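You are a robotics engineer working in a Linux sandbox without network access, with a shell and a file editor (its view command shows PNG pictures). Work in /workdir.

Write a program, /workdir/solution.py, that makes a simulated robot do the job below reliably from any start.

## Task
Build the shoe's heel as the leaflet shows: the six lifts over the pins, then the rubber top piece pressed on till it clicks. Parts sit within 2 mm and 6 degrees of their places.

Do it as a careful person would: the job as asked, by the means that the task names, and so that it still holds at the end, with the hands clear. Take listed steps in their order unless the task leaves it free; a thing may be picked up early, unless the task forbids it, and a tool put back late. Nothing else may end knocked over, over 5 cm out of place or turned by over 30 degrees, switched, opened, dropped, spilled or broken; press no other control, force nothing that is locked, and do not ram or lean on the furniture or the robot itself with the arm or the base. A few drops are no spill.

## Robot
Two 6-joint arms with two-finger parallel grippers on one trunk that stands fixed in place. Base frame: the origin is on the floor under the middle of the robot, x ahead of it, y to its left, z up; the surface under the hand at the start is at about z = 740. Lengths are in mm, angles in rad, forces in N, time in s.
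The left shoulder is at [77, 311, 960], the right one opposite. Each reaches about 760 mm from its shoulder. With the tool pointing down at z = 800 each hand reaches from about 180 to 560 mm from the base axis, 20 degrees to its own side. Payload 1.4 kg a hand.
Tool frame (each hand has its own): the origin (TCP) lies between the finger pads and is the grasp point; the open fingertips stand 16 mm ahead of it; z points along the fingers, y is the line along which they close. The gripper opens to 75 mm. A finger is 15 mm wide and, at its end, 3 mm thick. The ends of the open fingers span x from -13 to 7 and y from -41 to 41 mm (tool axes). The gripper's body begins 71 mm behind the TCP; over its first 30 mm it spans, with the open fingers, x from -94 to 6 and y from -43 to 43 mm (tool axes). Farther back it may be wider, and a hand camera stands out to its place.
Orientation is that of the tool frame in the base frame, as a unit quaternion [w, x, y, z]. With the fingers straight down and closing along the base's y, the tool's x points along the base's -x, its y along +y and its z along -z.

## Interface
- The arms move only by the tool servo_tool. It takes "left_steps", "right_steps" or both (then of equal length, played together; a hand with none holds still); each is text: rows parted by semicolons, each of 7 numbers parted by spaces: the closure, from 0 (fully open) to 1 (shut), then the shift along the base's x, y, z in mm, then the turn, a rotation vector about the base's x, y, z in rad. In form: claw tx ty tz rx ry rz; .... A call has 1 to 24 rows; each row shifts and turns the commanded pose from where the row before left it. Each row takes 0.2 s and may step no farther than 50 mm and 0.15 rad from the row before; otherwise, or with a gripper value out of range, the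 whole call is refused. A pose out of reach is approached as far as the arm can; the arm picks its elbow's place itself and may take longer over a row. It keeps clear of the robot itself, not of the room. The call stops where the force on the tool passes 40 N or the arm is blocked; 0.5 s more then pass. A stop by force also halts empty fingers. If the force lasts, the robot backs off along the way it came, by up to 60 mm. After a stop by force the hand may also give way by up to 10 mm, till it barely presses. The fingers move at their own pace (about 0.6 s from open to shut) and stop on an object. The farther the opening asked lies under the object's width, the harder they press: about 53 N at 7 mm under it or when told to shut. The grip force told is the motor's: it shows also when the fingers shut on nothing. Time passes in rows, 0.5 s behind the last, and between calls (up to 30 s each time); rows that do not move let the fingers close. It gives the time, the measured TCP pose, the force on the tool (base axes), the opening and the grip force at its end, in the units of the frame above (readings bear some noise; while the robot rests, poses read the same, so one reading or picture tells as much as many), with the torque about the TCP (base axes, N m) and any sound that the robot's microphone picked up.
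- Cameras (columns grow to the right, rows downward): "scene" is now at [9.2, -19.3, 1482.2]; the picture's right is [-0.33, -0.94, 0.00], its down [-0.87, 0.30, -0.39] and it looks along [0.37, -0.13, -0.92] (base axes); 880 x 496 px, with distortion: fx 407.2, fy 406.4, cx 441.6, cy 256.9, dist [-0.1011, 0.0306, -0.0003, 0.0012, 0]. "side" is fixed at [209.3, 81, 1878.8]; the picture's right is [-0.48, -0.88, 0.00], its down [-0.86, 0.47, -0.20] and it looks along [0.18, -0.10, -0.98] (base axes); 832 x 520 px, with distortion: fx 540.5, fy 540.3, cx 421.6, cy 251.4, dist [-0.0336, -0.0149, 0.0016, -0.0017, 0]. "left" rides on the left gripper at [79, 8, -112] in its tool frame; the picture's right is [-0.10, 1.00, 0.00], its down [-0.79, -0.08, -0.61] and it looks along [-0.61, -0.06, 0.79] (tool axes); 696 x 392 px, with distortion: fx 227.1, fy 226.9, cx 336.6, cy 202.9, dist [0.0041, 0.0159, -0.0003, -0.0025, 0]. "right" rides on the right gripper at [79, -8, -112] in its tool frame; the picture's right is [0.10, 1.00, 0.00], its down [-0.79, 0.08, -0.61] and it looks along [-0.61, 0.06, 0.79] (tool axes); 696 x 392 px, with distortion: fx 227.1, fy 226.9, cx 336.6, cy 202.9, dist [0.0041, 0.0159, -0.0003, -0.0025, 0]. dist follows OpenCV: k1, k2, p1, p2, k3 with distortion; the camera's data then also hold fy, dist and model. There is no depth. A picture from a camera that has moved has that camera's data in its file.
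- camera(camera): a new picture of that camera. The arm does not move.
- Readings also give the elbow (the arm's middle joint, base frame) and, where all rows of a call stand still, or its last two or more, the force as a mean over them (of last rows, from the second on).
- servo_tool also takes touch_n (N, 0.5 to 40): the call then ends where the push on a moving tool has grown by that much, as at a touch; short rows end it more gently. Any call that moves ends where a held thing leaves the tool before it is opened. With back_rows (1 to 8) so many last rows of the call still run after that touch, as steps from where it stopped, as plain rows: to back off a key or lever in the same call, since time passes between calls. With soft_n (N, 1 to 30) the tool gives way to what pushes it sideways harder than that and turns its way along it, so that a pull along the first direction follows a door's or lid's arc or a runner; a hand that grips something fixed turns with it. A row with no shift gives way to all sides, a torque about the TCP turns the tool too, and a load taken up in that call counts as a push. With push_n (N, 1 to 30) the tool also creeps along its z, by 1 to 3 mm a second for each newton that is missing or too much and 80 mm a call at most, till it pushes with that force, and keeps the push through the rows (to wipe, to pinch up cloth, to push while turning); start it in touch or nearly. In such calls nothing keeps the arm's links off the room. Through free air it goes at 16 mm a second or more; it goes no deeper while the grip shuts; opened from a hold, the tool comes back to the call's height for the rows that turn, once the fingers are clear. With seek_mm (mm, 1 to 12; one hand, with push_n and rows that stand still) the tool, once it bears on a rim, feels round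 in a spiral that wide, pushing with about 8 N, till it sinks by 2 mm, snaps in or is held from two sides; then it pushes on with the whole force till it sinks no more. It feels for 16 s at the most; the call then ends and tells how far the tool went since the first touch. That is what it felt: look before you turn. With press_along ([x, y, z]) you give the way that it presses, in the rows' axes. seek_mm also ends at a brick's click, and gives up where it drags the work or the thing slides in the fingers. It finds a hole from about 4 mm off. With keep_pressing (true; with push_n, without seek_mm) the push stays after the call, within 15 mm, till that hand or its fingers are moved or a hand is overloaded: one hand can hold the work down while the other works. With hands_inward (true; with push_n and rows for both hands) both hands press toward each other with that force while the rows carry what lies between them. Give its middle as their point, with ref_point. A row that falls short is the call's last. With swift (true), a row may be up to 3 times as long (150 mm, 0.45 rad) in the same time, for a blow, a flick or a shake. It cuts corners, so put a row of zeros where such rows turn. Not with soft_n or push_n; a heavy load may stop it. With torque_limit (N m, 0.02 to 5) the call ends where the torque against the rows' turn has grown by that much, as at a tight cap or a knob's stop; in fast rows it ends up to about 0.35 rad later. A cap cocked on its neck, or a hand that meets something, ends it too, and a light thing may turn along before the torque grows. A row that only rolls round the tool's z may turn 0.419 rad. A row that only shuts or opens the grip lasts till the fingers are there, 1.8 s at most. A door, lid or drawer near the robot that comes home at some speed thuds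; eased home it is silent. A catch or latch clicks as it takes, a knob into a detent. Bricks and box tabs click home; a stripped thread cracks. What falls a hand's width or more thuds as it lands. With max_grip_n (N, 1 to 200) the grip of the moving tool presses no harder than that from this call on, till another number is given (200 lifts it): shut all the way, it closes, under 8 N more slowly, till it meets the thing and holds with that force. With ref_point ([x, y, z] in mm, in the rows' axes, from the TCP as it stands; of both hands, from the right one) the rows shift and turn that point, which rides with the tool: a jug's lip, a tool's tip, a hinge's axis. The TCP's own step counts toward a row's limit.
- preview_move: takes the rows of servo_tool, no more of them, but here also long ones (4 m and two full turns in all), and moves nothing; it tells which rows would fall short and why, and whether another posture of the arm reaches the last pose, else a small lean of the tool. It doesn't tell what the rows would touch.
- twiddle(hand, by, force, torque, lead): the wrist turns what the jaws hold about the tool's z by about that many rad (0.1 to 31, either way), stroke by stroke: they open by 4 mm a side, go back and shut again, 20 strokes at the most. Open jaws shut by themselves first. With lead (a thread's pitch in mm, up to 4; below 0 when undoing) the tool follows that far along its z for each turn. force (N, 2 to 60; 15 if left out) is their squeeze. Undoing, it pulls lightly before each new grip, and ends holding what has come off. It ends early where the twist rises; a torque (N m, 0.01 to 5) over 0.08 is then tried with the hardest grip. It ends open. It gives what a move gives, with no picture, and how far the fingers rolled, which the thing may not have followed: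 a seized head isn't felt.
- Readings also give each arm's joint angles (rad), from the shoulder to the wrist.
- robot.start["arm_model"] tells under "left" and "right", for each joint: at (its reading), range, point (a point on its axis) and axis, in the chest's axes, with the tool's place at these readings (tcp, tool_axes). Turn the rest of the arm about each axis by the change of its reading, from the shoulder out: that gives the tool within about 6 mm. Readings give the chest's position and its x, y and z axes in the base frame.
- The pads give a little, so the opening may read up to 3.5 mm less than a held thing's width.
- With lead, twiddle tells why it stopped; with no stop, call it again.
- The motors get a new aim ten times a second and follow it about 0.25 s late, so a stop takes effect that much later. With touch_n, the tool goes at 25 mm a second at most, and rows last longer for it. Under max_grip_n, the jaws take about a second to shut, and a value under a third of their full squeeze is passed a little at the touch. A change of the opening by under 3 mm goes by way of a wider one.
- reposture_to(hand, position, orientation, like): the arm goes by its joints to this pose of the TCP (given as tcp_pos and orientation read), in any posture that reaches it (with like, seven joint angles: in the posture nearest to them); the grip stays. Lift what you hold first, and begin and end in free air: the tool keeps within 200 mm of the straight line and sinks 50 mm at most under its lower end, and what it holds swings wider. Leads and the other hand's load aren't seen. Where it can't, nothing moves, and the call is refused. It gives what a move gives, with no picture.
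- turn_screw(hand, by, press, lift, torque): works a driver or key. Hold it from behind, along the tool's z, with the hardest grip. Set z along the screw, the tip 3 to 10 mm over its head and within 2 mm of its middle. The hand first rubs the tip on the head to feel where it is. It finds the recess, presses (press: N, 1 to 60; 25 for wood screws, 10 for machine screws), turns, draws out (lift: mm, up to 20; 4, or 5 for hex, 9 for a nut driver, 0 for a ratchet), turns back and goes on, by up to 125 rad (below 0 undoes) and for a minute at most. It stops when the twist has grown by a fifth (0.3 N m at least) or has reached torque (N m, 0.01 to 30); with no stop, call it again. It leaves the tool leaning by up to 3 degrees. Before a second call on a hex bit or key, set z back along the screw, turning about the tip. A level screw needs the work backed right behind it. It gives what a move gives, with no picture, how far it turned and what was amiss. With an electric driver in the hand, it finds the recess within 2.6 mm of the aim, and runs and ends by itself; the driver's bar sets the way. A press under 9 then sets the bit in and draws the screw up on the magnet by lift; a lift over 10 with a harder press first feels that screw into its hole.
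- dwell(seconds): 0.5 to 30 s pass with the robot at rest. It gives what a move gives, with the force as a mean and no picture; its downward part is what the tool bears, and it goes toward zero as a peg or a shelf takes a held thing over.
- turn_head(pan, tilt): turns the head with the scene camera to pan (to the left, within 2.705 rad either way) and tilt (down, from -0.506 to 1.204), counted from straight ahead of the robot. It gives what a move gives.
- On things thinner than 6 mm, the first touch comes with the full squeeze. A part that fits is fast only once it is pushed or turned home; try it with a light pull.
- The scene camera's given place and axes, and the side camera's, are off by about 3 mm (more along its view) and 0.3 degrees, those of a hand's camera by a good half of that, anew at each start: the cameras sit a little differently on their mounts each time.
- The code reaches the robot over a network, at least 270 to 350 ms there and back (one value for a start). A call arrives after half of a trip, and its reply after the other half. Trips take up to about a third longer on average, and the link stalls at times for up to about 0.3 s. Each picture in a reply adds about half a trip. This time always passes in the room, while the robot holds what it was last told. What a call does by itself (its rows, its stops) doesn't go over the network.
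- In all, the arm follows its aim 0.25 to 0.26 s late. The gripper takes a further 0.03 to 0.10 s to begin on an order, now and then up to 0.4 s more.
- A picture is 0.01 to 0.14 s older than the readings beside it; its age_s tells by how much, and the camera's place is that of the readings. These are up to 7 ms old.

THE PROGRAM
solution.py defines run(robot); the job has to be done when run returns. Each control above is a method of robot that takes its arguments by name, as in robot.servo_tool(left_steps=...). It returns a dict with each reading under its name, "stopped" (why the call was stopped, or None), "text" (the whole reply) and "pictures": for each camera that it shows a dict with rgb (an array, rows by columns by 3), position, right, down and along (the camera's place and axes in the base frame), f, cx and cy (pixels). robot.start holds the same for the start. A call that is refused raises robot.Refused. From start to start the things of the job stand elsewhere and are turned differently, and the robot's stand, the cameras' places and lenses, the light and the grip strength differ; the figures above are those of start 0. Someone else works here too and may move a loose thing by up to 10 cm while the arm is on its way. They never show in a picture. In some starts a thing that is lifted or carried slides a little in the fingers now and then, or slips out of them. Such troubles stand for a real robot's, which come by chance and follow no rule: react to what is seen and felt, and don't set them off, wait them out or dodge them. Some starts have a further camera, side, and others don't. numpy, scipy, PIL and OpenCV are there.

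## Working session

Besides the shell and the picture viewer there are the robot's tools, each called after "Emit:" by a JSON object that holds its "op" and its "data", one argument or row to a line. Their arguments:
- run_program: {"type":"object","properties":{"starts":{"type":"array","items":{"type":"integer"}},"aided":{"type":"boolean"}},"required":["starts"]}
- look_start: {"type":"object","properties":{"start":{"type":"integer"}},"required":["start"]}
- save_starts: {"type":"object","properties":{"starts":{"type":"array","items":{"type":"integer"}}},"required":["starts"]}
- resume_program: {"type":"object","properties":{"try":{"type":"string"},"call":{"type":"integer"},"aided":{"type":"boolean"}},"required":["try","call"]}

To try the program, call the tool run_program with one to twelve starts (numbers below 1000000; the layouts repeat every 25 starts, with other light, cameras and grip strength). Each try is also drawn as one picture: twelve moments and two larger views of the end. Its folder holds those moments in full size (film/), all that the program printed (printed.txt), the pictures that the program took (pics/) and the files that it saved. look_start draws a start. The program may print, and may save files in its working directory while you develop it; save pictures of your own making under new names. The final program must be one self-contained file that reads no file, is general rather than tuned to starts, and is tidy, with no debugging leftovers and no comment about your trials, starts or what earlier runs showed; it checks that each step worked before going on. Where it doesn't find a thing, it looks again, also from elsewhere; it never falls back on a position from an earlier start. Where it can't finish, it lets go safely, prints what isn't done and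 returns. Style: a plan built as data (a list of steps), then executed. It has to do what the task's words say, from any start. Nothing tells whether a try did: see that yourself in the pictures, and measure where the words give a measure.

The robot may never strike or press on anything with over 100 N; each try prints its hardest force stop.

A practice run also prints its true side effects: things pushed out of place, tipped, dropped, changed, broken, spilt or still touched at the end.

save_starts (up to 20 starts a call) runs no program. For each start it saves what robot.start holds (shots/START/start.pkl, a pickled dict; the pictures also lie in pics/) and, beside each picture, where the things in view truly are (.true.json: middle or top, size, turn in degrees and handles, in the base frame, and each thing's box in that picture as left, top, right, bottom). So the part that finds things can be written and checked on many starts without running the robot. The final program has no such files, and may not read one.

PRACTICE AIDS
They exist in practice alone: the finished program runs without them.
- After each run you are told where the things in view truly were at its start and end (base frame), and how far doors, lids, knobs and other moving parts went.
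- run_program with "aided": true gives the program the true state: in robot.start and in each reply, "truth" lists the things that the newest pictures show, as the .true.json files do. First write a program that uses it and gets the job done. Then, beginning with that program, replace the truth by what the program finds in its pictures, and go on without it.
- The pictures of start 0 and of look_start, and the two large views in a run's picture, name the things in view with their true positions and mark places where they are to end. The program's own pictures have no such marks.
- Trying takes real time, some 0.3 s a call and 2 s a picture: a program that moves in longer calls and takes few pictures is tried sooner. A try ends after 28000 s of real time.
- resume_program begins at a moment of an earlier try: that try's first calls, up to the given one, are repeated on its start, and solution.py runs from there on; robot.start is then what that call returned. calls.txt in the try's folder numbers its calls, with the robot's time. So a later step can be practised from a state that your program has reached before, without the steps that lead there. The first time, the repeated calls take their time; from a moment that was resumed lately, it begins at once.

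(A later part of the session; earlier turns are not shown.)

```bash
cd /workdir && cat src/1_vision.py
```

```text
"""Build a stacked shoe heel: six lifts over two pins, then the rubber top piece.

The head camera finds the shoe and the parts. The hand cameras fit edge models of them, so that
every grasp and every alignment is measured from the hand itself. The right arm reaches the pins;
the left arm lays the parts of its side on the mat for it.

Poses are 4 x 4 matrices in the base frame, in mm. The shoe's frame lies on the heel seat midway
between the pins, a part's frame on its underside midway between its holes; x points to the toe.
"""
from collections import namedtuple

import cv2
import numpy as np
from scipy.interpolate import CubicSpline
from scipy.ndimage import gaussian_filter1d
from scipy.spatial import ConvexHull
from scipy.spatial.transform import Rotation

TABLE_Z = 740.0
BLOCK_Z = 758.0
SEAT_Z = 857.0
PIN_X = 12.0
PIN_HEIGHT = 42.0
LIFT_THICKNESS = 6.0


# ---------------------------------------------------------------- geometry

def pose_of(position=(0, 0, 0), roll=0.0, pitch=0.0, yaw=0.0):
    pose = np.eye(4)
    pose[:3, :3] = Rotation.from_euler("xyz", [roll, pitch, yaw], degrees=True).as_matrix()
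    pose[:3, 3] = position
    return pose


def angles_of(pose):
    return Rotation.from_matrix(pose[:3, :3]).as_euler("xyz", degrees=True)


def inverse(pose):
    return np.linalg.inv(pose)


def transform(pose, points):
    return np.asarray(points, float) @ pose[:3, :3].T + pose[:3, 3]


def shifted(pose, shift):
    return pose_of(shift) @ pose


def nudged(pose, twist):
    """The pose moved by a shift and a rotation vector given in its own axes."""
    step = pose_of(twist[:3])
    step[:3, :3] = Rotation.from_rotvec(twist[3:]).as_matrix()
    return pose @ step


def twist_between(start, end):
    step = inverse(start) @ end
    return np.r_[step[:3, 3], Rotation.from_matrix(step[:3, :3]).as_rotvec()]


def unit(vectors):
    return vectors / (np.linalg.norm(vectors, axis=-1, keepdims=True) + 1e-12)


def at_height(points, z):
    return np.c_[points[:, :2], np.full(len(points), z)]


# ---------------------------------------------------------------- pictures

class View:
    """A picture with its camera."""

    def __init__(self, picture):
        self.rgb = np.asarray(picture["rgb"], np.float32)
        self.eye = np.array(picture["position"], float)
        axes = np.array([picture["right"], picture["down"], picture["along"]])
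        self.axes = Rotation.from_matrix(axes).as_matrix()
        self.focal = np.array([picture["f"], picture.get("fy", picture["f"])])
        self.centre = np.array([picture["cx"], picture["cy"]])
        self.lens = np.array(picture.get("dist", np.zeros(5)), float)
        self.cache = {}

    def project(self, points):
        local = (points - self.eye) @ self.axes.T
        depth = np.maximum(local[..., 2], 1.0)
        x, y = local[..., 0] / depth, local[..., 1] / depth
        k1, k2, p1, p2, k3 = self.lens
        r = x * x + y * y
        gain = 1 + r * (k1 + r * (k2 + r * k3))
        bent = np.stack([x * gain + 2 * p1 * x * y + p2 * (r + 2 * x * x),
                         y * gain + p1 * (r + 2 * y * y) + 2 * p2 * x * y], -1)
        return bent * self.focal + self.centre

    def ray(self, pixel):
        matrix = np.array([[self.focal[0], 0, self.centre[0]], [0, self.focal[1], self.centre[1]], [0, 0, 1]])
        flat = cv2.undistortPoints(np.array(pixel, float).reshape(1, 1, 2), matrix, self.lens).ravel()
        return unit(np.r_[flat, 1] @ self.axes)

    def shows(self, pixels, border=4):
        size = np.array(self.rgb.shape[1::-1])
        return ((pixels > border) & (pixels < size - 1 - border)).all(-1)

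    def sample(self, pixels):
        grid = pixels.astype(np.float32).reshape(len(pixels), -1, 2)
        colours = cv2.remap(self.rgb, grid, None, cv2.INTER_CUBIC, borderMode=cv2.BORDER_REPLICATE)
        return np.maximum(colours, 0).reshape(*pixels.shape[:-1], 3)

    def tint(self, colours):
        """Red, blue and brightness on a log scale, against the green mat in the same picture."""
        if "mat" not in self.cache:
            pixels = self.rgb[::3, ::3].reshape(-1, 3)
            greenness = np.log(pixels[:, 1] + 8) - np.log(pixels[:, [0, 2]] + 8).mean(1)
            green = (greenness > 0.1) & (pixels[:, 1] > pixels.max(1) * 0.97) & (pixels[:, 1] > 45)
            self.cache["mat"] = np.median(pixels[green] if green.sum() > 100 else pixels, 0)
        level = np.log(colours + 8) - np.log(self.cache["mat"] + 8)
        return np.stack([level[..., 0] - level[..., 1], level[..., 2] - level[..., 1], level.mean(-1)], -1)

    def edge_map(self, direction):
        """How clearly each pixel lies on an edge whose normal has this one of twelve directions."""
        if "slopes" not in self.cache:
            smooth = cv2.GaussianBlur(self.rgb, (0, 0), 1.0)
            self.cache["slopes"] = np.gradient(smooth, axis=1), np.gradient(smooth, axis=0)
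        if direction not in self.cache:
            dx, dy = self.cache["slopes"]
            c, s = np.cos(direction * np.pi / 12), np.sin(direction * np.pi / 12)
            across = np.linalg.norm(dx * np.float32(c) + dy * np.float32(s), axis=2)
            along = np.linalg.norm(dy * np.float32(c) - dx * np.float32(s), axis=2)
            clear = np.maximum(across - 1.5 * along, 0)
            self.cache[direction] = np.pad(clear / (clear + 6), SEARCH_LIMIT)
        return self.cache[direction]

    def covered(self, pixels, bodies, margin):
        """Which pixels lie on, or within the margin of, any of these convex bodies."""
        hit = np.zeros(len(pixels), bool)
        for body in bodies:
            sides = ConvexHull(self.project(body)).equations
            hit |= (pixels @ sides[:, :2].T + sides[:, 2]).max(1) < margin
        return hit


# ---------------------------------------------------------------- models

class Part:
    """A D-shaped slab. The layer counts from the heel seat; each is a little smaller than the last."""

    FRONT = 29.0
    HOLE_RADIUS = 2.9

    def __init__(self, name, layer, tint, thickness=LIFT_THICKNESS, pierced=True):
        self.name, self.layer, self.tint = name, layer, np.array(tint)
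        self.thickness, self.pierced = thickness, pierced
        self.width = 58.0 - 2.4 * layer
        self.back = self.FRONT - (60.0 - 1.7 * layer)
        self.seat = LIFT_THICKNESS * layer
        radius = self.width / 2
        hub = self.back + radius
        arc = np.linspace(np.pi / 2, 3 * np.pi / 2, 49)
        side = hub + (self.FRONT - hub) * np.linspace(0.08, 0.9, 10)
        front = radius * np.linspace(-0.92, 0.92, 30)
        self.rim = np.vstack([np.c_[hub + radius * np.cos(arc), radius * np.sin(arc)],
                              np.c_[side, np.full(10, -radius)], np.c_[np.full(30, self.FRONT), front],
                              np.c_[side, np.full(10, radius)]])
        self.run = np.vstack([np.c_[-np.sin(arc), np.cos(arc)], np.tile([1, 0], (10, 1)),
                              np.tile([0, 1], (30, 1)), np.tile([-1, 0], (10, 1))])
        outline = np.vstack([self.rim[:49:4], [[self.FRONT, -radius], [self.FRONT, radius]]])
        self.body = np.vstack([at_height(outline, 0), at_height(outline, thickness)])
        self.face = np.array([[x, y, thickness] for x in (-6, 0, 6, 18) for y in (-12, -8, 8, 12)])

    def edges(self, view, pose):
        """Points, tangents and weights of the edges that this view shows, in the part's frame."""
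        eye = transform(inverse(pose), view.eye)
        outward = np.c_[self.run[:, 1], -self.run[:, 0]]
        facing = ((eye[:2] - self.rim) * outward).sum(1) / np.linalg.norm(eye)
        apparent = facing * self.thickness * view.focal[0] / np.linalg.norm(eye)
        points = [at_height(self.rim, self.thickness), at_height(self.rim, 0)]
        tangents = [self.run, self.run]
        weights = [np.where(facing <= 0, 1.0, 0.15 * (apparent > 4)), 1.0 * (facing > 0)]
        if self.pierced:
            ring = np.linspace(0, 2 * np.pi, 12, endpoint=False)
            for x in (-PIN_X, PIN_X):
                hole = np.c_[x + self.HOLE_RADIUS * np.cos(ring), self.HOLE_RADIUS * np.sin(ring)]
                points.append(at_height(hole, self.thickness))
                tangents.append(np.c_[-np.sin(ring), np.cos(ring)])
                weights.append(np.full(12, 0.7))
        return np.vstack(points), at_height(np.vstack(tangents), 0), np.concatenate(weights)


class Shoe:
    """The upturned shoe on its base plate, with the parts that are on it so far."""

    # The sole's rim from the left of the shank round the heel to the right of the shank.
    SOLE = np.array([
        [120, 40.69, 36.04], [100, 38.38, 29.45], [80, 35.77, 18.25], [60, 33.68, 7.13], [45, 32.59, 1.43],
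        [30, 31.71, 0], [15, 31.07, 0], [0, 29.49, 0], [-11.13, 26.87, 0], [-21.03, 21.03, 0],
        [-28.35, 11.74, 0], [-30.91, 0, 0], [-28.35, -11.74, 0], [-21.03, -21.03, 0], [-11.13, -26.87, 0],
        [0, -29.52, 0], [15, -30.3, 0], [30, -29.15, 0], [45, -27.72, 1.43], [60, -25.94, 7.13],
        [80, -26.76, 18.25], [100, -30.24, 29.45], [120, -37.69, 36.04]])
    SOLE_THICKNESS = 3.6
    PLATE_X, PLATE_Y, PLATE_Z, PLATE_ROUNDING = (-38.95, 221.05), 65.0, (-113.9, -105.2), 2.8
    PIN_RADIUS = 2.4

    def __init__(self):
        self.stack = []
        length = np.r_[0, np.cumsum(np.linalg.norm(np.diff(self.SOLE, axis=0), axis=1))]
        curve = CubicSpline(length, self.SOLE)
        steps = np.linspace(0, length[-1], 180)
        self.rim, self.run = curve(steps), unit(curve(steps, 1))
        upper = np.vstack([self.SOLE, [[190, 48, 40], [190, -48, 40]]])
        self.body = np.vstack([upper, upper * [1, 0.9, 1] - [0, 0, 50], [[0, 25, -105], [0, -25, -105]]])

    def edges(self, view, pose):
        """Points, tangents and weights of the edges that this view shows, in the shoe's frame."""
        eye = transform(inverse(pose), view.eye)
        stack = [transform(pose, part.body + [0, 0, part.seat]) for part in self.stack]
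        groups = []
        for (points, tangents, weights), blockers in (
                (self.sole_edges(eye), stack),
                (self.plate_edges(eye), stack + [transform(pose, self.body)]),
                (self.pin_edges(eye), [])):
            hidden = view.covered(view.project(transform(pose, points)), blockers, 2.5)
            groups.append((points, tangents, weights * ~hidden))
        return tuple(np.concatenate(column) for column in zip(*groups))

    def sole_edges(self, eye):
        outward = np.c_[self.run[:, 1], -self.run[:, 0], np.zeros(len(self.run))]
        facing = (unit(eye - self.rim) * outward).sum(1)
        lower = facing > 0
        points = self.rim - np.outer(lower, [0, 0, self.SOLE_THICKNESS])
        return points, self.run, 1.0 * ~(lower & (abs(self.rim[:, 1]) < 7))

    def plate_edges(self, eye):
        radius = self.PLATE_ROUNDING
        near, far, half = self.PLATE_X[0] + radius, self.PLATE_X[1] - radius, self.PLATE_Y - radius
        corners = np.array([[near, half, 0], [near, -half, 0], [far, -half, 0], [far, half, 0]])
        points, tangents = [], []
        for start, end in zip(corners, np.roll(corners, -1, 0)):
            run = unit(end - start)
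            outward = np.array([run[1], -run[0], 0])
            height = self.PLATE_Z[0] + radius if (eye - start) @ outward > 0 else self.PLATE_Z[1] - radius
            axis = start + np.outer(np.linspace(0.04, 0.96, 36), end - start) + [0, 0, height]
            sideways = unit(np.cross(run, eye - axis))
            points.append(axis + radius * sideways * np.sign(sideways @ outward)[:, None])
            tangents.append(np.tile(run, (36, 1)))
        return np.vstack(points), np.vstack(tangents), np.ones(144)

    def pin_edges(self, eye):
        heights = np.linspace(3, PIN_HEIGHT - 6, 12)
        sideways = unit(np.array([-eye[1], eye[0] + PIN_X, 0]))
        axis = np.c_[np.full(12, -PIN_X), np.zeros(12), heights]
        bare = heights > LIFT_THICKNESS * len(self.stack) + 2
        points = np.vstack([axis + self.PIN_RADIUS * sideways, axis - self.PIN_RADIUS * sideways])
        return points, np.tile([0, 0, 1.0], (24, 1)), 0.5 * np.r_[bare, bare]


# ---------------------------------------------------------------- fitting models to pictures

SEARCH_LIMIT = 80
Fit = namedtuple("Fit", "pose support")


def visible_edges(view, model, pose, blockers):
    """The model's edge points that can be seen: their places, pixels, normals there and weights."""
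    points, tangents, weights = model.edges(view, pose)
    pixels = view.project(transform(pose, points))
    along = unit(view.project(transform(pose, points + 0.2 * tangents)) - pixels)
    keep = (weights > 0) & view.shows(pixels) & ~view.covered(pixels, blockers, 3.0)
    return points[keep], pixels[keep], along[keep, ::-1] * [1, -1], weights[keep]


def nearest_edges(view, pixels, normals, reach):
    """Offset along each normal to a strong edge close by, and that edge's strength."""
    step = 0.25
    offsets = np.arange(-reach - 2, reach + 2 + step / 2, step)
    along = normals[:, ::-1] * [-1, 1]
    grid = (pixels[:, None, None] + offsets[None, :, None, None] * normals[:, None, None]
            + np.array([-1, 0, 1])[None, None, :, None] * along[:, None, None])
    profiles = view.sample(grid).mean(2)
    slope = np.linalg.norm(gaussian_filter1d(profiles, 0.6 / step, axis=1, order=1), axis=2) / step
    peak = (slope >= np.roll(slope, 1, 1)) & (slope > np.roll(slope, -1, 1)) & (abs(offsets) <= reach)
    merit = peak * np.sqrt(slope) * np.exp(-(offsets / reach) ** 2)
    best = np.clip(merit.argmax(1), 1, len(offsets) - 2)
    before, top, after = (slope[np.arange(len(best)), best + i] for i in (-1, 0, 1))
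    fine = np.clip(0.5 * (before - after) / np.minimum(before - 2 * top + after, -1e-6), -1, 1)
    return offsets[best] + step * fine, top * peak.any(1)


def refine(view, model, guess, spread, blockers=(), reaches=(4, 3, 2, 1.5, 1.5)):
    """Fit the model's pose to the picture's edges. The spread (mm, degrees) tells how sure the guess is."""
    stiffness = 0.5 / np.r_[spread[:3], np.radians(spread[3:])]
    pose, support = guess, 0.0
    for reach in reaches:
        points, pixels, normals, weights = visible_edges(view, model, pose, blockers)
        if len(points) < 20:
            return Fit(pose, 0.0)
        offsets, strength = nearest_edges(view, pixels, normals, reach)
        pull = np.stack([((view.project(transform(pose, points + 0.1 * axis)) - pixels) * normals).sum(1) / 0.1
                         for axis in np.eye(3)], 1)
        jacobian = np.c_[pull, np.cross(points, pull)]
        trust = strength ** 2 / (strength ** 2 + 25)
        drift, twist = twist_between(guess, pose), np.zeros(6)
        for scale in np.array([0.8, 0.5, 0.3, 0.2, 0.2]) * reach:
            weight = weights * trust / (1 + ((offsets - jacobian @ twist) / scale) ** 2)
            normal = jacobian.T @ (jacobian * weight[:, None]) + np.diag(stiffness ** 2)
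            twist = np.linalg.solve(normal, jacobian.T @ (weight * offsets) - stiffness ** 2 * drift)
        pose = nudged(pose, twist)
        support = np.average(trust * np.exp(-((offsets - jacobian @ twist) / 0.6) ** 2), weights=weights)
    return Fit(pose, support)


def search(view, model, guesses, reach, spread, blockers=(), keep=4):
    """Slide each guess over the picture by up to reach pixels, and refine the best matches."""
    matches = []
    for guess in guesses:
        _, pixels, normals, weights = visible_edges(view, model, guess, blockers)
        if len(pixels) < 20:
            continue
        directions = np.round(np.arctan2(normals[:, 1], normals[:, 0]) * 12 / np.pi).astype(int) % 12
        size = 2 * reach + 1
        score = np.zeros((size, size), np.float32)
        corners = np.round(pixels).astype(int) + SEARCH_LIMIT - reach
        for (x, y), direction, weight in zip(corners, directions, weights / weights.sum()):
            score += np.float32(weight) * view.edge_map(direction)[y:y + size, x:x + size]
        _, value, _, spot = cv2.minMaxLoc(score)
        matches.append((value, guess, np.array(spot) - reach))
    fits = [Fit(guesses[0], 0.0)]
    for _, guess, slide in sorted(matches, key=lambda match: -match[0])[:keep]:
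        origin = guess[:3, 3]
        moved = view.eye + view.ray(view.project(origin) + slide) * np.linalg.norm(origin - view.eye)
        fits.append(refine(view, model, shifted(guess, moved - origin), spread, blockers))
    return max(fits, key=lambda fit: fit.support)


def variations(view, pose, depths, turns, rolls=(0,), pitches=(0,)):
    """The pose moved along the line of sight and turned about its own axes."""
    sight = unit(pose[:3, 3] - view.eye)
    return [shifted(pose, depth * sight) @ pose_of(roll=roll, pitch=pitch, yaw=turn)
            for depth in depths for turn in turns for roll in rolls for pitch in pitches]


def tint_distance(tints, part):
    return np.linalg.norm((tints - part.tint) * [1, 1, 0.35], axis=-1)


def face_tint(view, part, pose):
    return view.tint(np.median(view.sample(view.project(transform(pose, part.face))), 0))


def survey_shoe(view, shoe):
    """Find the shoe in a picture from the head."""
    guesses = [pose_of((x, y, SEAT_Z), yaw=yaw)
               for x in (440, 540) for y in (-150, 0, 150) for yaw in range(-42, 43, 6)]
    rough = search(view, shoe, guesses, 60, (30, 30, 30, 0.5, 0.5, 10))
    sight = rough.pose[:3, 3] - view.eye
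    level = pose_of(view.eye + sight * (SEAT_Z - view.eye[2]) / sight[2], yaw=angles_of(rough.pose)[2])
    return search(view, shoe, variations(view, level, (0,), range(-6, 7, 2)), 6, (30, 30, 2, 0.3, 0.3, 10))


def survey_part(view, part, blockers):
    """Find a loose part in a picture from the head: spots of its colour first, then its outline."""
    height = BLOCK_Z + part.thickness
    x, y = np.meshgrid(np.arange(130, 760, 2.0), np.arange(-620, 620, 2.0), indexing="ij")
    places = np.stack([x, y, np.full_like(x, height)], -1)
    pixels = view.project(places)
    tints = view.tint(cv2.GaussianBlur(view.sample(pixels), (0, 0), 1.0))
    likeness = (np.exp(-(tint_distance(tints, part) / 0.13) ** 2) * view.shows(pixels)).astype(np.float32)
    spots = cv2.GaussianBlur(likeness, (0, 0), 5) - cv2.GaussianBlur(likeness, (0, 0), 15)
    fits = [Fit(np.eye(4), 0.0)]
    for _ in range(4):
        _, value, _, spot = cv2.minMaxLoc(spots)
        if value < 0.12:
            break
        cv2.circle(spots, spot, 20, 0, -1)
        middle = pose_of(places[spot[1], spot[0]])
        offset = pose_of((-(part.FRONT + part.back) / 2, 0, -part.thickness))
        guesses = [middle @ pose_of(yaw=yaw) @ offset for yaw in range(0, 360, 10)]
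        fit = search(view, part, guesses, 6, (20, 20, 0.2, 0.2, 0.2, 20), blockers)
        mismatch = tint_distance(face_tint(view, part, fit.pose), part)
        if view.shows(view.project(transform(fit.pose, part.body))).all():
            fits.append(Fit(fit.pose, fit.support * np.exp(-(mismatch / 0.25) ** 2)))
    return max(fits, key=lambda fit: fit.support)


BROWN = Part("brown lift", 0, (0.52, -0.05, -0.39))
CREAM = Part("cream lift", 1, (0.26, 0.00, 0.71))
RED = Part("red lift", 2, (1.13, 0.05, -0.17))
BLUE = Part("blue lift", 3, (-0.12, 0.57, -0.01))
GREEN = Part("green lift", 4, (-0.09, -0.14, -0.21))
ORANGE = Part("orange lift", 5, (0.75, -0.56, 0.12))
RUBBER = Part("rubber top piece", 6, (0.23, 0.14, -0.68), thickness=9.0, pierced=False)
PARTS = (BROWN, CREAM, RED, BLUE, GREEN, ORANGE, RUBBER)
```

```bash
cd /workdir && cat src/2_motion.py dev/hook.py dev/expbase.py dev/exp2.py dev/dv.py
```

```text
# ---------------------------------------------------------------- the arms

FULL_OPENING = 75.0
FINGERTIP = np.array([-3.0, 0.0, 16.0])
HAND_DOWN = np.diag([-1.0, 1.0, -1.0, 1.0])


def leaning(lean, yaw=0.0, position=(0, 0, 0)):
    """A tool pose: fingers down, then leaning forward, then turned about the vertical."""
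    return pose_of(position, pitch=-lean, yaw=yaw) @ HAND_DOWN


class Kinematics:
    """Tells whether an arm reaches a pose with room to spare in every joint."""

    JOINTS = [0, 1, 3, 4, 5, 6]

    def __init__(self, model, chest):
        self.rest = np.array(model["at"])[self.JOINTS]
        self.limits = np.array(model["range"])[self.JOINTS] + [0.15, -0.15]
        self.limits[2, 0] = 0.8
        self.points = np.array(model["point"])[self.JOINTS] + chest
        self.axes = unit(np.array(model["axis"])[self.JOINTS])
        self.tool = pose_of(np.array(model["tcp"]) + chest)
        self.tool[:3, :3] = Rotation.from_matrix(np.array(model["tool_axes"]).T).as_matrix()

    def reaches(self, target):
        joints = np.clip(self.rest, *self.limits.T)
        for _ in range(40):
            chain, axes, points = np.eye(4), [], []
            turns = Rotation.from_rotvec(self.axes * (joints - self.rest)[:, None]).as_matrix()
            for axis, point, turn in zip(self.axes, self.points, turns):
                axes.append(chain[:3, :3] @ axis)
                points.append(transform(chain, point))
                chain = chain @ np.block([[turn, (point - turn @ point)[:, None]], [np.zeros(3), 1]])
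            tool = chain @ self.tool
            error = motion_between(tool, target) * [1, 1, 1, 200, 200, 200]
            if np.linalg.norm(error) < 1:
                return True
            jacobian = np.c_[np.cross(axes, tool[:3, 3] - points), 200 * np.array(axes)].T
            step = np.linalg.solve(jacobian.T @ jacobian + 25 * np.eye(6), jacobian.T @ error)
            joints = np.clip(joints + step / max(1, abs(step).max() / 0.4), *self.limits.T)
        return False


def motion_between(start, end):
    """The shift and the rotation vector, in the base's axes, that lead from one pose to another."""
    turn = Rotation.from_matrix(end[:3, :3] @ start[:3, :3].T).as_rotvec()
    return np.r_[end[:3, 3] - start[:3, 3], turn]


def moved(pose, motion):
    result = shifted(pose, motion[:3])
    result[:3, :3] = Rotation.from_rotvec(motion[3:]).as_matrix() @ pose[:3, :3]
    return result


class Arm:
    """One arm with its gripper and camera. Its aim is the commanded pose, which the tool trails."""

    def __init__(self, robot, side):
        self.robot, self.side = robot, side
        self.sign = 1 if side == "left" else -1
        self.reading = robot.start
        self.aim = self.tool
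        self.closure = 0.0
        self.kinematics = Kinematics(robot.start["arm_model"][side], np.array(robot.start["chest position"]))

    @property
    def tool(self):
        w, x, y, z = self.reading[self.side + "_orientation"]
        pose = pose_of(self.reading[self.side + "_tcp_pos"])
        pose[:3, :3] = Rotation.from_quat([x, y, z, w]).as_matrix()
        return pose

    @property
    def opening(self):
        return self.reading[self.side + "_gripper_width"]

    def play(self, motions, **options):
        """Play rows of shifts and turns. Returns why the arm stopped early, or None."""
        for first in range(0, len(motions), 24):
            batch = motions[first:first + 24]
            rows = "; ".join(" ".join(f"{value:.4f}" for value in (self.closure, *motion)) for motion in batch)
            self.reading = self.robot.servo_tool(**{self.side + "_steps": rows}, **options)
            if self.reading["stopped"]:
                self.aim = self.tool
                return self.reading["stopped"]
            for motion in batch:
                self.aim = moved(self.aim, motion)
        return None

    def go(self, *targets, pace=30.0, rest=0, **options):
        """Move the aim through these poses at the pace (mm a row), slowing down at the end."""
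        motions, start = [], self.aim
        for target in targets:
            whole = motion_between(start, target)
            count = int(max(np.linalg.norm(whole[:3]) / pace, np.linalg.norm(whole[3:]) / 0.1)) + 1
            motions += [whole / count] * count
            start = target
        last = motions.pop()
        return self.play(motions + [0.7 * last, 0.3 * last] + [np.zeros(6)] * rest, **options)

    def set_opening(self, opening, **options):
        self.closure = float(np.clip(1 - opening / FULL_OPENING, 0, 1))
        self.play([np.zeros(6)] * 3, **options)

    def look(self):
        return View(self.robot.camera(camera=self.side)["pictures"][self.side])

    def gripper(self):
        """The two fingers and the gripper's body as convex bodies."""
        half = self.opening / 2
        finger = np.array([[9, half - 1.5, 17], [-5, half - 1.5, 17], [9, half + 4, 17], [-50, half - 1.5, -55],
                           [9, half - 1.5, -72], [9, half + 27, -52], [9, half + 27, -72], [-90, half, -72]])
        body = np.array([[x, y, z] for x in (-94, 9) for y in (-66, 66) for z in (-100, -66)])
        return [transform(self.tool, points) for points in (finger, finger * [1, -1, 1], body)]


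# ---- dev only
import pickle
np.set_printoptions(precision=2,suppress=True,linewidth=170)
LOG=[]
def truth(r,name):
    for t in r.get('truth',[]):
        if t['name'].startswith(name): return t['centre'],t['yaw']+90,t['tilt']
def fmt(T): return '%s %s'%(T[:3,3],angles_of(T).round(1))
def grip_pose(part,pose,lean,depth):
    return pose@leaning(lean,position=(9,0,-depth))@pose_of(-FINGERTIP)
def look(arm,tag):
    r=arm.robot.camera(camera=arm.side); LOG.append((tag,arm.side,r,arm.reading)); arm.r=r
    return View(r['pictures'][arm.side])
def spiral(rad,n,per=4.0,dz=0):
    k=np.arange(n+1); a=rad*(1-k/n); P=np.c_[a*np.cos(2*np.pi*k/per),a*np.sin(2*np.pi*k/per),0*k]
    D=np.diff(np.vstack([np.zeros(3),P]),axis=0)+[0,0,dz/(n+1)]; return [np.r_[d,0,0,0] for d in D]
def prep(robot,lean=24):
    R,Lf=Arm(robot,'right'),Arm(robot,'left')
    for a in (R,Lf): a.go(leaning(0,0,(260,a.sign*460,1020)))
    robot.turn_head(pan=0,tilt=0.98)
    v=View(robot.camera(camera='scene')['pictures']['scene']); shoe=Shoe(); S=survey_shoe(v,shoe).pose; part=BROWN
    P=survey_part(v,part,[]).pose
    R.go(shifted(grip_pose(part,P,lean,2),(0,0,120)),shifted(grip_pose(part,P,lean,2),(0,0,45)))
    for h in (15,0):
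        v=look(R,'pick'); f=search(v,part,variations(v,P,(-20,-10,0,10,20),(-6,0,6)),40,(20,20,20,4,4,10),R.gripper()); P=f.pose; print('pick',f.support,fmt(P))
        R.go(shifted(grip_pose(part,P,lean,2),(0,0,h)),pace=10)
    v=look(R,'pick'); f=refine(v,part,P,(20,20,20,4,4,10),R.gripper()); P=f.pose; print('pick',f.support,fmt(P),fmt(inverse(grip_pose(part,P,lean,2))@R.tool))
    H=inverse(R.tool)@P; R.set_opening(0); print(R.opening)
    R.go(shifted(R.aim,(0,0,60)),pace=15)
    v=look(R,'held'); f=search(v,part,[R.tool@H],8,(3,3,3,4,4,4)); print('held',f.support,fmt(inverse(H)@inverse(R.tool)@f.pose)); H=inverse(R.tool)@f.pose
    R.go(shifted(R.aim,(-40,0,110)),S@pose_of((-30,0,85))@inverse(H),S@pose_of((0,0,75))@inverse(H))
    v=look(R,'hover'); B=R.gripper()+[transform(R.tool@H,part.body)]
    f=search(v,shoe,variations(v,S,(-12,0,12),(-4,0,4),(-4,0,4),(-4,0,4)),40,(20,20,20,5,5,6),B); S=f.pose; print('shoe',f.support,fmt(S))
    return R,shoe,part,S,H
def measure(R,shoe,part,S,H,tag):
    v=look(R,tag); f=refine(v,part,R.tool@H,(3,3,3,4,4,4)); H=inverse(R.tool)@f.pose
    g=search(v,shoe,[S],8,(20,20,20,5,5,6),R.gripper()+[transform(f.pose,part.body)])
    print(tag,'sup %.2f %.2f'%(f.support,g.support),'rel',fmt(inverse(g.pose)@f.pose),'S',fmt(g.pose),'H',H[:3,3],truth(R.r,'brown'))
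    return g.pose,H
def circle(rad,n,dz):
    k=np.arange(n); P=np.c_[rad*np.cos(np.pi*k/2),rad*np.sin(np.pi*k/2),0*k]; P=np.vstack([np.zeros(3),P,np.zeros(3)])
    return [np.r_[d,0,0,0] for d in np.diff(P,axis=0)+[0,0,dz/(n+1)]]
def run(robot):
    R,shoe,part,S,H=prep(robot)
    S=pose_of((487.3,-35.1,860.5),3.9,0.5,-8.3); H[:3,3]=[8.1,0.7,13.4]
    def rel(): return inverse(S)@R.tool@H
    def place(tgt):
        R.go(tgt,pace=10); R.play(spiral(3,10))
    for mode in ('plain','circle','push','seek'):
      print(mode)
      for k,(dx,dy,yw) in enumerate([(0,0,0),(1.5,0,0),(-1.5,0,0),(3,0,0),(-3,0,0),(0,1.5,0),(0,-1.5,0),(0,3,0),(0,0,6)]):
        place(S@pose_of((dx,dy,47),yaw=yw)@inverse(H)); a=rel(); f0=np.array(R.reading['right_contact_force']); t0=R.reading['t']
        if mode=='plain': st=R.play([np.r_[0,0,-1.2,0,0,0]]*12)
        if mode=='circle': st=R.play(circle(2.5,22,-14))
        if mode=='push': st=R.play([np.zeros(6)]*8,push_n=6,press_along=[0,0,-1]); R.aim=R.tool
        if mode=='seek': st=R.play([np.zeros(6)]*2,push_n=8,seek_mm=4,press_along=[0,0,-1]); R.aim=R.tool
        b=rel()
        v=look(R,'ins'); f=refine(v,part,R.tool@H,(3,3,3,4,4,4)); E=inverse(H)@inverse(R.tool)@f.pose
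        print((dx,dy,yw),a[:3,3].round(1),'->',b[:3,3].round(1),np.array(R.reading['right_contact_force']).round(0),st and st[:20],'%.0fs'%(R.reading['t']-t0),'dH',E[2,3].round(1),angles_of(E).round(0),*truth(R.r,'brown'))
        if k==0 and mode in('push','seek'): print([l for l in R.reading['text'].split('\n') if not l.startswith(('left','right_','chest','head'))])
        R.play([np.r_[0,0,(52-b[2,3])/8,0,0,0]]*8)
    pickle.dump(LOG,open('log.pkl','wb'))
exec(open('/workdir/src/1_vision.py').read()); exec(open('/workdir/src/2_motion.py').read())
import pickle, json, time, sys
sys.path.insert(0,'/workdir/dev'); from mont import grid
np.set_printoptions(precision=2,suppress=True,linewidth=170)
def fmt(T): return '%s %s'%(T[:3,3],angles_of(T).round(1))
def fake(side,reading):
    a=Arm.__new__(Arm); a.side=side; a.reading=reading; return a
def overlay(v,items,crop=None,sc=3,flip=True,reach=2):
    sets=[]
    for model,pose,B in items:
        P,px,n,w=visible_edges(v,model,pose,B); o,s=nearest_edges(v,px,n,reach); sets.append((px,o,s))
    if crop is None:
        al=np.vstack([s[0] for s in sets]); crop=(*np.maximum(al.min(0)-10,0).astype(int),*(al.max(0)+10).astype(int))
    im=cv2.resize((255*(v.rgb[crop[1]:crop[3],crop[0]:crop[2],::-1]/255)**0.8).astype(np.uint8),None,fx=sc,fy=sc,interpolation=cv2.INTER_CUBIC)
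    for px,o,s in sets:
        for p,a,b in zip(px,o,s):
            q=(p-crop[:2]+.5)*sc-.5; cv2.circle(im,(int(round(q[0])),int(round(q[1]))),1,(255,255,0) if abs(a)<0.4 and b>2 else (0,255,255) if abs(a)<0.8 and b>2 else (0,0,255),-1)
    return np.ascontiguousarray(im[::-1,::-1]) if flip else im
```

```bash
cd /workdir && ls runs/009_start0 runs/009_start0/pics | head -40; ls shots/0 shots/0/pics; cat dev/fitfinger.py; cat dev/mont.py; cat dev/fitshoe.py
```

```text
runs/009_start0:
calls.txt
film
film.png
log.pkl
pics
printed.txt
solution.py

runs/009_start0/pics:
000_left.json
000_left.png
000_right.json
000_right.png
000_scene.json
000_scene.png
000_side.json
000_side.png
004_scene.json
004_scene.png
006_right.json
006_right.png
009_right.json
009_right.png
011_right.json
011_right.png
015_right.json
015_right.png
018_right.json
018_right.png
023_right.json
023_right.png
030_right.json
030_right.png
036_right.json
036_right.png
043_right.json
043_right.png
049_right.json
049_right.png
shots/0:
pics
start.pkl

shots/0/pics:
000_left.json
000_left.png
000_left.true.json
000_right.json
000_right.png
000_right.true.json
000_scene.json
000_scene.png
000_scene.true.json
000_side.json
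000_side.png
000_side.true.json
exec(open('dev/dv.py').read())
from scipy.optimize import least_squares
class F:
    par=np.array([-4,-34,40.5,52.,16.,0,0])
    def edges(s,view,pose):
        xa,xb,ya,yb,zt,c1,c2=s.par; u=np.linspace(0.06,1,16)[:,None]; b=u*(1-u)*4
        A0,A1=np.array([xa,37.5,zt]),np.array([xb,37.5,-30]); B0,B1=np.array([7,ya,zt]),np.array([7,yb,-30]); C0=np.array([7,38.2,zt]);C1=np.array([7,39.8,zt])
        P=np.vstack([A0+u*(A1-A0)+b*[c1,0,0],B0+u*(B1-B0)+b*[0,c2,0],C0,C1]); T=unit(np.vstack([np.tile(A1-A0,(16,1)),np.tile(B1-B0,(16,1)),C1-C0,C1-C0]))
        return np.vstack([P,P*[1,-1,1]]),np.vstack([T,T*[1,-1,1]]),np.ones(68)
V=[];T0=[];m=F()
for i in list(range(16))+[25,26,27,28,50,51]:
    s=pickle.load(open(f'shots/{i}/start.pkl','rb'))
    for h in ('right','left'): V.append(View(s['pictures'][h])); T0.append(fake(h,s).tool)
Ts=[search(v,m,variations(v,T,(-3,0,3),(0,)),8,(3,3,3,.1,.1,.1)).pose for v,T in zip(V,T0)]
for rng in (3,2,2,1.5,1.5):
    obs=[]
    for v,T in zip(V,Ts):
        P,px,n,w=visible_edges(v,m,T,[]); o,g=nearest_edges(v,px,n,rng); obs.append((px+o[:,None]*n,n,g*g/(g*g+25)))
    d0=np.array([twist_between(a,b)[:3] for a,b in zip(T0,Ts)]); p0=m.par.copy()
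    def f(x):
        m.par=p0+x[:7]; P=m.edges(0,0)[0]; d=x[7:].reshape(-1,3); o=[(d*0.15).ravel(),[10*(m.par[4]-16)]]
        for v,T,dd,(q,n,w) in zip(V,T0,d,obs): o.append(((v.project(transform(T,P+dd))-q)*n).sum(1)*w)
        return np.concatenate(o)
    r=least_squares(f,np.r_[np.zeros(7),d0.ravel()],loss='cauchy',f_scale=0.4,max_nfev=8); m.par=p0+r.x[:7]; d=r.x[7:].reshape(-1,3); Ts=[T@pose_of(dd) for T,dd in zip(T0,d)]
print(m.par,np.median(abs(r.fun))); print(d[0::2].mean(0),d[0::2].std(0),d[1::2].mean(0),d[1::2].std(0)); print(d[:6].tolist())
print(np.array([refine(v,m,T,(3,3,3,.1,.1,.1)).support for v,T in zip(V,Ts)]))
cv2.imwrite('tmp/a.png',grid([overlay(V[k],[(m,Ts[k],[])],(225,150,465,250),3) for k in (0,1,24,25)],2))
import sys, cv2, numpy as np
def grid(l,n):
    h=max(i.shape[0] for i in l); w=max(i.shape[1] for i in l)
    l=[cv2.copyMakeBorder(i,0,h-i.shape[0],0,w-i.shape[1],0) for i in l]
    while len(l)%n: l.append(np.zeros_like(l[0]))
    return np.vstack([np.hstack(l[i:i+n]) for i in range(0,len(l),n)])
if __name__=='__main__':
    out,n,sc,crop=sys.argv[1],int(sys.argv[2]),float(sys.argv[3]),sys.argv[4]
    l=[]
    for f in sys.argv[5:]:
        im=cv2.imread(f)
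        if crop!='-':
            a=list(map(int,crop.split(','))); im=im[a[1]:a[3],a[0]:a[2]]
        if 'left' in f or 'right' in f: im=im[::-1,::-1]
        im=cv2.resize(im,None,fx=sc,fy=sc,interpolation=cv2.INTER_CUBIC)
        cv2.putText(im,f.split('/')[-1][:-4],(3,14),0,0.5,(0,255,255),1)
        l.append(im)
    cv2.imwrite(out,grid(l,n))
import sys; sys.path.insert(0,'dev')
from v0 import *; from mont import grid
from scipy.interpolate import CubicSpline, PchipInterpolator
from scipy.sparse import lil_matrix
L=[x for x in load('006_start0') if x[0]=='shoe']
V=[View(r['pictures'][c]) for t,c,r in L]; Ts=pickle.load(open('tmp/shoeT.pkl','rb'))
ANG=np.radians([90,112.5,135,157.5,180]); XS=np.array([0,15,30,45,60,80,100,120,140,160,180.])
# par: 4 radii(112..180), yl(11), yr(11), z(8), thick, base x0, x1, hw, zt, zb, rho, pinr
par=np.r_[31,31.3,31.6,32, [31,31.5,31.5,30,29,30,35,41,45,46,43],[31,31,30,27,25,25,30,38,44,46,43],[2,8,19,31,40,45,47,47],4,-37,223,65,-104,-112,3,2.5]
def curve(par):
    r=par[:4]; yl=par[4:15]; yr=par[15:26]
    A=np.c_[r*np.cos(ANG[1:]),r*np.sin(ANG[1:])]
    K=np.vstack([np.c_[XS,yl][::-1],A,(A[:-1]*[1,-1])[::-1],np.c_[XS,-yr]])
    s=np.r_[0,np.cumsum(np.r_[np.diff(XS)[::-1],np.full(8,12.2),np.diff(XS)])]
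    cs=CubicSpline(s,K); zz=PchipInterpolator(np.r_[-40,XS[2:]],np.r_[0,0,par[26:34]])
    u=np.linspace(0,s[-1],230); P=cs(u); Q=cs(u+0.01); P=np.c_[P,zz(P[:,0])]; Q=np.c_[Q,zz(Q[:,0])]
    return P,(Q-P)*100
def model(par,cam):
    P,D=curve(par); N=np.c_[D[:,1],-D[:,0],0*D[:,0]]; view=cam-P; view/=np.linalg.norm(view,axis=1)[:,None]
    face=(view*N).sum(1); up=np.cross(N,D); top=(view*np.c_[-np.gradient(P[:,2])/np.where(abs(np.gradient(P[:,0]))>0.3,np.gradient(P[:,0]),1e9),0*face,1+0*face]).sum(1)
    th,x0,x1,hw,zt,zb,rho,pr=par[34:]
    Ps=[P,P-[0,0,th]];Ds=[D,D];ok=[(face<-0.03)&(top>0.12),(face>0.2)&(abs(P[:,1])>6)]
    for a,b in (((x0+rho,hw-rho),(x0+rho,-hw+rho)),((x0+rho,-hw+rho),(x1-rho,-hw+rho)),((x1-rho,hw-rho),(x0+rho,hw-rho)),((x1-rho,-hw+rho),(x1-rho,hw-rho))):
        a=np.r_[a,0];b=np.r_[b,0];d=(b-a)/np.linalg.norm(b-a); n=np.array([d[1],-d[0],0]); u=np.linspace(.04,.96,24)[:,None]; E=a+u*(b-a)
        facing=(cam-a)@n>0; E=E+[0,0,zb+rho if facing else zt-rho]; m=np.cross(d,cam-E); m/=np.linalg.norm(m,axis=1)[:,None]; m*=np.sign(m@n)[:,None]
        Ps.append(E+rho*m);Ds.append(np.tile(d,(24,1)));ok.append(np.ones(24,bool))
    for x in (-12,12):
        w=np.array([-(cam[1]),cam[0]-x,0]); w/=np.linalg.norm(w)
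        for sg in (1,-1):
            Ps.append(np.c_[np.full(12,x),np.zeros(12),np.linspace(3,35,12)]+sg*pr*w);Ds.append(np.tile([0,0,1.],(12,1)));ok.append(np.ones(12,bool))
    return np.vstack(Ps),np.vstack(Ds),np.concatenate(ok)
def hidden(v,T,par,a,n):
    m=np.zeros((392,696),np.uint8); P,_=curve(par)
    S=v.proj(app(T,P)); S2=v.proj(app(T,P-[0,0,45]))
    for i in range(len(P)-1): cv2.fillConvexPoly(m,np.int32([S[i],S[i+1],S2[i+1],S2[i]]),1)
    cv2.fillPoly(m,[np.int32(S)],1); m=cv2.dilate(m,np.ones((7,7)))
    g=np.zeros_like(m); cv2.fillPoly(g,[np.int32([[284,162],[266,162],[150,270],[150,392],[520,392],[520,280],[404,172],[386,172],[386,272],[280,272]])],1)
    q=np.clip(np.int32(a),0,[695,391]); h=g[q[:,1],q[:,0]]>0; h[460:556]|=m[q[460:556,1],q[460:556,0]]>0
    return h|(a[:,1]<3)
for it,rng in enumerate((3,3,3,5,5,4,3,3,2,2,2,1.5)):
    obs=[]
    for v,T in zip(V,Ts):
        P,D,ok=model(par,app(np.linalg.inv(T),v.o)); a,n,t=normals(v,T,P,D); ok&=~hidden(v,T,par,a,n)
        if it<3: ok[:460]&=P[:460,0]<30
        o,g=edges(v,a,n,t,rng); w=np.minimum(g/6,1)*ok; w[556:]*=0.5; obs.append((a+o[:,None]*n,n,w))
    NP=len(par)
    def f(x):
        p=par+x[:NP]; out=[x[:NP]*0.1,[50*(p[36]-p[35]-260),50*(p[37]-65)],0.15*np.diff(p[4:15],2),0.15*np.diff(p[15:26],2),0.1*np.diff(p[26:34],2)]
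        for k,(v,T,(m,n,w)) in enumerate(zip(V,Ts,obs)):
            T=nudge(T,x[NP+6*k:NP+6+6*k]); P,D,_=model(p,app(np.linalg.inv(T),v.o)); out.append((((v.proj(app(T,P))-m)*n).sum(1)*w)[w>0])
        return np.concatenate(out)
    r=least_squares(f,np.zeros(NP+6*len(V)),loss='cauchy',f_scale=max(0.25,rng/6),x_scale=np.r_[np.ones(NP),np.tile([1,1,1,.01,.01,.01],len(V))],max_nfev=8)
    par=par+r.x[:NP]; Ts=[nudge(T,r.x[NP+6*k:NP+6+6*k]) for k,T in enumerate(Ts)]; print(it,np.median(abs(r.fun)).round(3),flush=True)
print(par[:4],par[4:15],par[15:26],par[26:34],par[34:],sep='\n')
l=[]
for v,T,(m,n,w) in zip(V,Ts,obs):
    print(T[:3,3],eul(T)); P,D,ok=model(par,app(np.linalg.inv(T),v.o)); l.append(show(v,[(v.proj(app(T,P[w>0])),(255,255,0))],(230,40,450,290),2.5))
cv2.imwrite('tmp/a.png',grid([l[i] for i in (1,3,4,6,7,10)],3)); pickle.dump((par,Ts),open('tmp/shoefit.pkl','wb'))
```

View /workdir/start0/pics/000_scene.png

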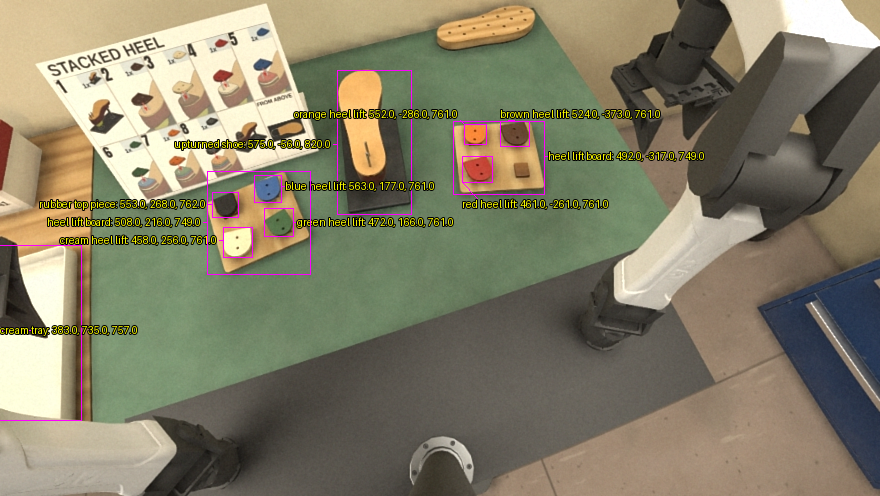

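```bash
cd /workdir && python dev/mont.py tmp/a.png 2 3 230,30,460,270 runs/009_start0/pics/011_right.png runs/009_start0/pics/018_right.png runs/009_start0/pics/023_right.png runs/009_start0/pics/030_right.png && cat runs/009_start0/printed.txt | cut -c1-200 | head -70
```

```text
pick 0.9090102167425613 [ 533.04 -373.52  758.72] [ 2.3 -1.5 -5.7]
pick 0.8510442768496348 [ 531.98 -376.81  759.11] [ 2.7 -1.9 -6.1]
pick 0.8340455656440628 [ 531.64 -377.6   759.37] [ 2.7 -2.1 -6.1] [-4.13  3.26 -2.56] [ 0.1 -0.1 -0.1]
56.7
held 0.8323579227533 [0.98 3.95 1.94] [ 1.2 -0.1  0.1]
shoe 0.8767773783303386 [487.21 -34.07 859.5 ] [ 3.8  0.9 -8.6]
plain
(0, 0, 0) [-0.3  0.  45.4] -> [ 0.8 -0.8 36.5] [2. 2. 2.] None 3s dH 2.3 [-0. -0.  0.] [484.0, -41.0, 901.0] -9.0 1
(1.5, 0, 0) [ 1.4 -0.3 45.2] -> [ 1.4 -1.4 33.2] [2. 1. 0.] None 3s dH 2.2 [-0. -0. -0.] [484.0, -42.0, 898.0] -9.0 1
(-1.5, 0, 0) [-1.8 -1.6 43.9] -> [ 0.2 -0.8 32.1] [3. 1. 1.] None 3s dH 2.3 [-0. -0. -0.] [484.0, -42.0, 897.0] -9.0 1
(3, 0, 0) [ 2.2 -0.7 44.4] -> [ 3.5 -0.6 37.7] [6. 4. 5.] None 3s dH 2.1 [-0. -0. -0.] [486.0, -42.0, 902.0] -9.0 1
(-3, 0, 0) [-3.3 -0.5 46.3] -> [-3.1 -1.5 37.6] [4. 4. 4.] None 3s dH 2.3 [-0. -0. -0.] [481.0, -42.0, 902.0] -9.0 1
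(0, 1.5, 0) [-0.1  1.1 46.7] -> [-0.3  0.6 36.7] [3. 2. 3.] None 3s dH 2.2 [-0. -0. -0.] [484.0, -41.0, 902.0] -9.0 1
(0, -1.5, 0) [-1.2 -2.5 43.6] -> [ 0.9 -2.2 31.8] [2. 2. 1.] None 3s dH 2.1 [-0.  0. -0.] [484.0, -42.0, 896.0] -9.0 1
(0, 3, 0) [-0.   2.1 46. ] -> [ 1.1  1.9 37.8] [3. 2. 3.] None 3s dH 1.8 [-0. -0. -0.] [485.0, -40.0, 902.0] -9.0 1
(0, 0, 6) [-0.  -0.5 45.7] -> [ 0.7 -0.8 37.1] [2. 3. 3.] None 3s dH 2.2 [ 0. -0. -0.] [483.0, -42.0, 902.0] -3.0 1
circle
(0, 0, 0) [-0.4  0.  45.5] -> [ 0.6 -0.5 35.1] [2. 1. 1.] None 5s dH 2.1 [-0. -0. -0.] [484.0, -41.0, 899.0] -9.0 1
(1.5, 0, 0) [ 0.9  0.5 47.1] -> [ 2.1 -1.3 35.5] [4. 5. 1.] None 5s dH 1.9 [-0. -0. -0.] [485.0, -42.0, 900.0] -9.0 0
(-1.5, 0, 0) [-1.8 -1.2 46.3] -> [ 0.1 -0.4 35.1] [5. 2. 2.] None 5s dH 2.2 [-0.  0. -0.] [484.0, -42.0, 899.0] -9.0 1
(3, 0, 0) [ 2.3  0.1 48.2] -> [ 3.7 -0.2 37.8] [5. 3. 3.] None 5s dH 2.3 [-0.  0. -0.] [487.0, -42.0, 902.0] -9.0 1
(-3, 0, 0) [-3.5 -0.5 47.3] -> [-2.  -0.4 37.6] [-2. -1.  1.] None 5s dH 2.3 [-0.  0. -0.] [482.0, -41.0, 902.0] -9.0 1
(0, 1.5, 0) [-1.4  0.6 45.2] -> [ 0.5  1.2 37.7] [4. 2. 3.] None 5s dH 2.0 [-0.  0. -0.] [484.0, -40.0, 902.0] -9.0 1
(0, -1.5, 0) [ 0.1 -0.9 48.4] -> [ 0.5 -1.6 35.1] [ 0.  1. -0.] None 6s dH 1.8 [-0. -0. -0.] [484.0, -42.0, 899.0] -9.0 0
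(0, 3, 0) [-0.3  2.5 47.7] -> [ 1.3  3.7 37.7] [4. 4. 3.] None 6s dH 2.1 [-0. -0. -0.] [486.0, -38.0, 902.0] -9.0 0
(0, 0, 6) [-1.3 -1.5 45.9] -> [-0.1 -0.5 37.7] [0. 1. 0.] None 6s dH 2.0 [-0. -0. -0.] [483.0, -42.0, 902.0] -3.0 0
push
(0, 0, 0) [-1.2 -1.2 48.5] -> [ 0.4 -1.9 25.9] [1. 0. 1.] None 2s dH 1.2 [ 1. -5.  1.] [484.0, -42.0, 891.0] -9.0 0
['t: 241.2', "right joints allow a turn about the tool's z of: [1.396, -2.793]"]
(1.5, 0, 0) [ 0.8  0.4 46.7] -> [ 1.5 -2.5 22.6] [-6. -4. -0.] None 2s dH 2.4 [-0. -0. -0.] [484.0, -42.0, 887.0] -9.0 0
(-1.5, 0, 0) [-1.9  1.4 46.1] -> [-1.6  0.9 36.9] [4. 1. 5.] None 2s dH 2.3 [-0. -0. -0.] [482.0, -40.0, 902.0] -9.0 1
(3, 0, 0) [ 2.2 -0.  38.4] -> [ 2.1 -1.5 24.6] [2. 1. 1.] None 2s dH 2.3 [-0.  0. -0.] [485.0, -42.0, 889.0] -9.0 0
(-3, 0, 0) [-2.4 -1.8 40.9] -> [-1.2 -0.9 37.2] [3. 3. 5.] None 2s dH 2.5 [-0.  0. -0.] [482.0, -42.0, 902.0] -9.0 1
(0, 1.5, 0) [ 0.2  0.5 37.2] -> [ 0.3 -1.9 17.2] [1. 1. 2.] None 2s dH 2.3 [-0.  0. -0.] [484.0, -42.0, 882.0] -9.0 1
(0, -1.5, 0) [-1.2 -1.6 42. ] -> [-0.6 -1.8 37.1] [1. 1. 3.] None 2s dH 2.4 [-0.  0. -0.] [482.0, -42.0, 902.0] -9.0 1
(0, 3, 0) [ 1.1  1.3 38.8] -> [ 0.4  1.9 36.6] [4. 3. 6.] None 2s dH 2.4 [-0.  0. -0.] [485.0, -40.0, 902.0] -9.0 0
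(0, 0, 6) [ 0.8  1.6 37.5] -> [ 1.2  1.9 37. ] [4. 3. 7.] None 2s dH 2.3 [-0.  0. -0.] [484.0, -39.0, 902.0] -3.0 1
seek
(0, 0, 0) [-0.3  0.8 37.3] -> [ 1.3  1.7 36.7] [-4. -2.  8.] None 18s dH 2.6 [-0.  1. -0.] [485.0, -40.0, 903.0] -10.0 6
['t: 344.8', "right joints allow a turn about the tool's z of: [1.396, -2.793]", 'the right tool went since the first touch: [0.9, -0.3, 1.4]']
(1.5, 0, 0) [ 0.8 -0.3 35.4] -> [ 1.2 -2.1  4.3] [-2. -2. -0.] stopped in row 2 (ri 10s dH 1.6 [ 0. -2.  0.] [485.0, -42.0, 869.0] -9.0 1
(-1.5, 0, 0) [-4.  -1.7 43.4] -> [ 2.1 -2.4  3.5] [2. 1. 1.] stopped in row 2 (ri 17s dH 2.9 [ 2. -1.  3.] [485.0, -42.0, 868.0] -10.0 5
(3, 0, 0) [ 1.4 -0.7 44. ] -> [ 2.7 -3.1  1.5] [-8. -4.  8.] None 20s dH 1.9 [-0. -2.  0.] [485.0, -42.0, 869.0] -9.0 2
(-3, 0, 0) [ 1.8 -1.9 12.5] -> [ 3.5 -3.5  1.5] [-5.  0. 12.] None 18s dH 1.8 [-0. -2.  0.] [485.0, -42.0, 869.0] -9.0 2
(0, 1.5, 0) [ 2.7 -2.6 15.5] -> [ 3.9 -3.7  1.6] [-8. -1. 11.] None 19s dH 2.1 [ 0. -2.  0.] [485.0, -42.0, 869.0] -8.0 3
(0, -1.5, 0) [ 3.6 -2.8 12.3] -> [0.2 0.6 1. ] [-0. -2. 11.] None 18s dH 1.7 [ 1. -3.  1.] [485.0, -41.0, 868.0] -10.0 5
(0, 3, 0) [-1.1  0.5 18.1] -> [0.  0.  1.1] [-0. -2. 11.] None 19s dH 1.9 [ 0. -3.  1.] [485.0, -41.0, 869.0] -10.0 1
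(0, 0, 6) [-0.5  0.6 16.3] -> [0.  0.6 3. ] [-6. -4. 11.] None 18s dH 2.3 [ 1. -2.  1.] [485.0, -42.0, 870.0] -6.0 2
```

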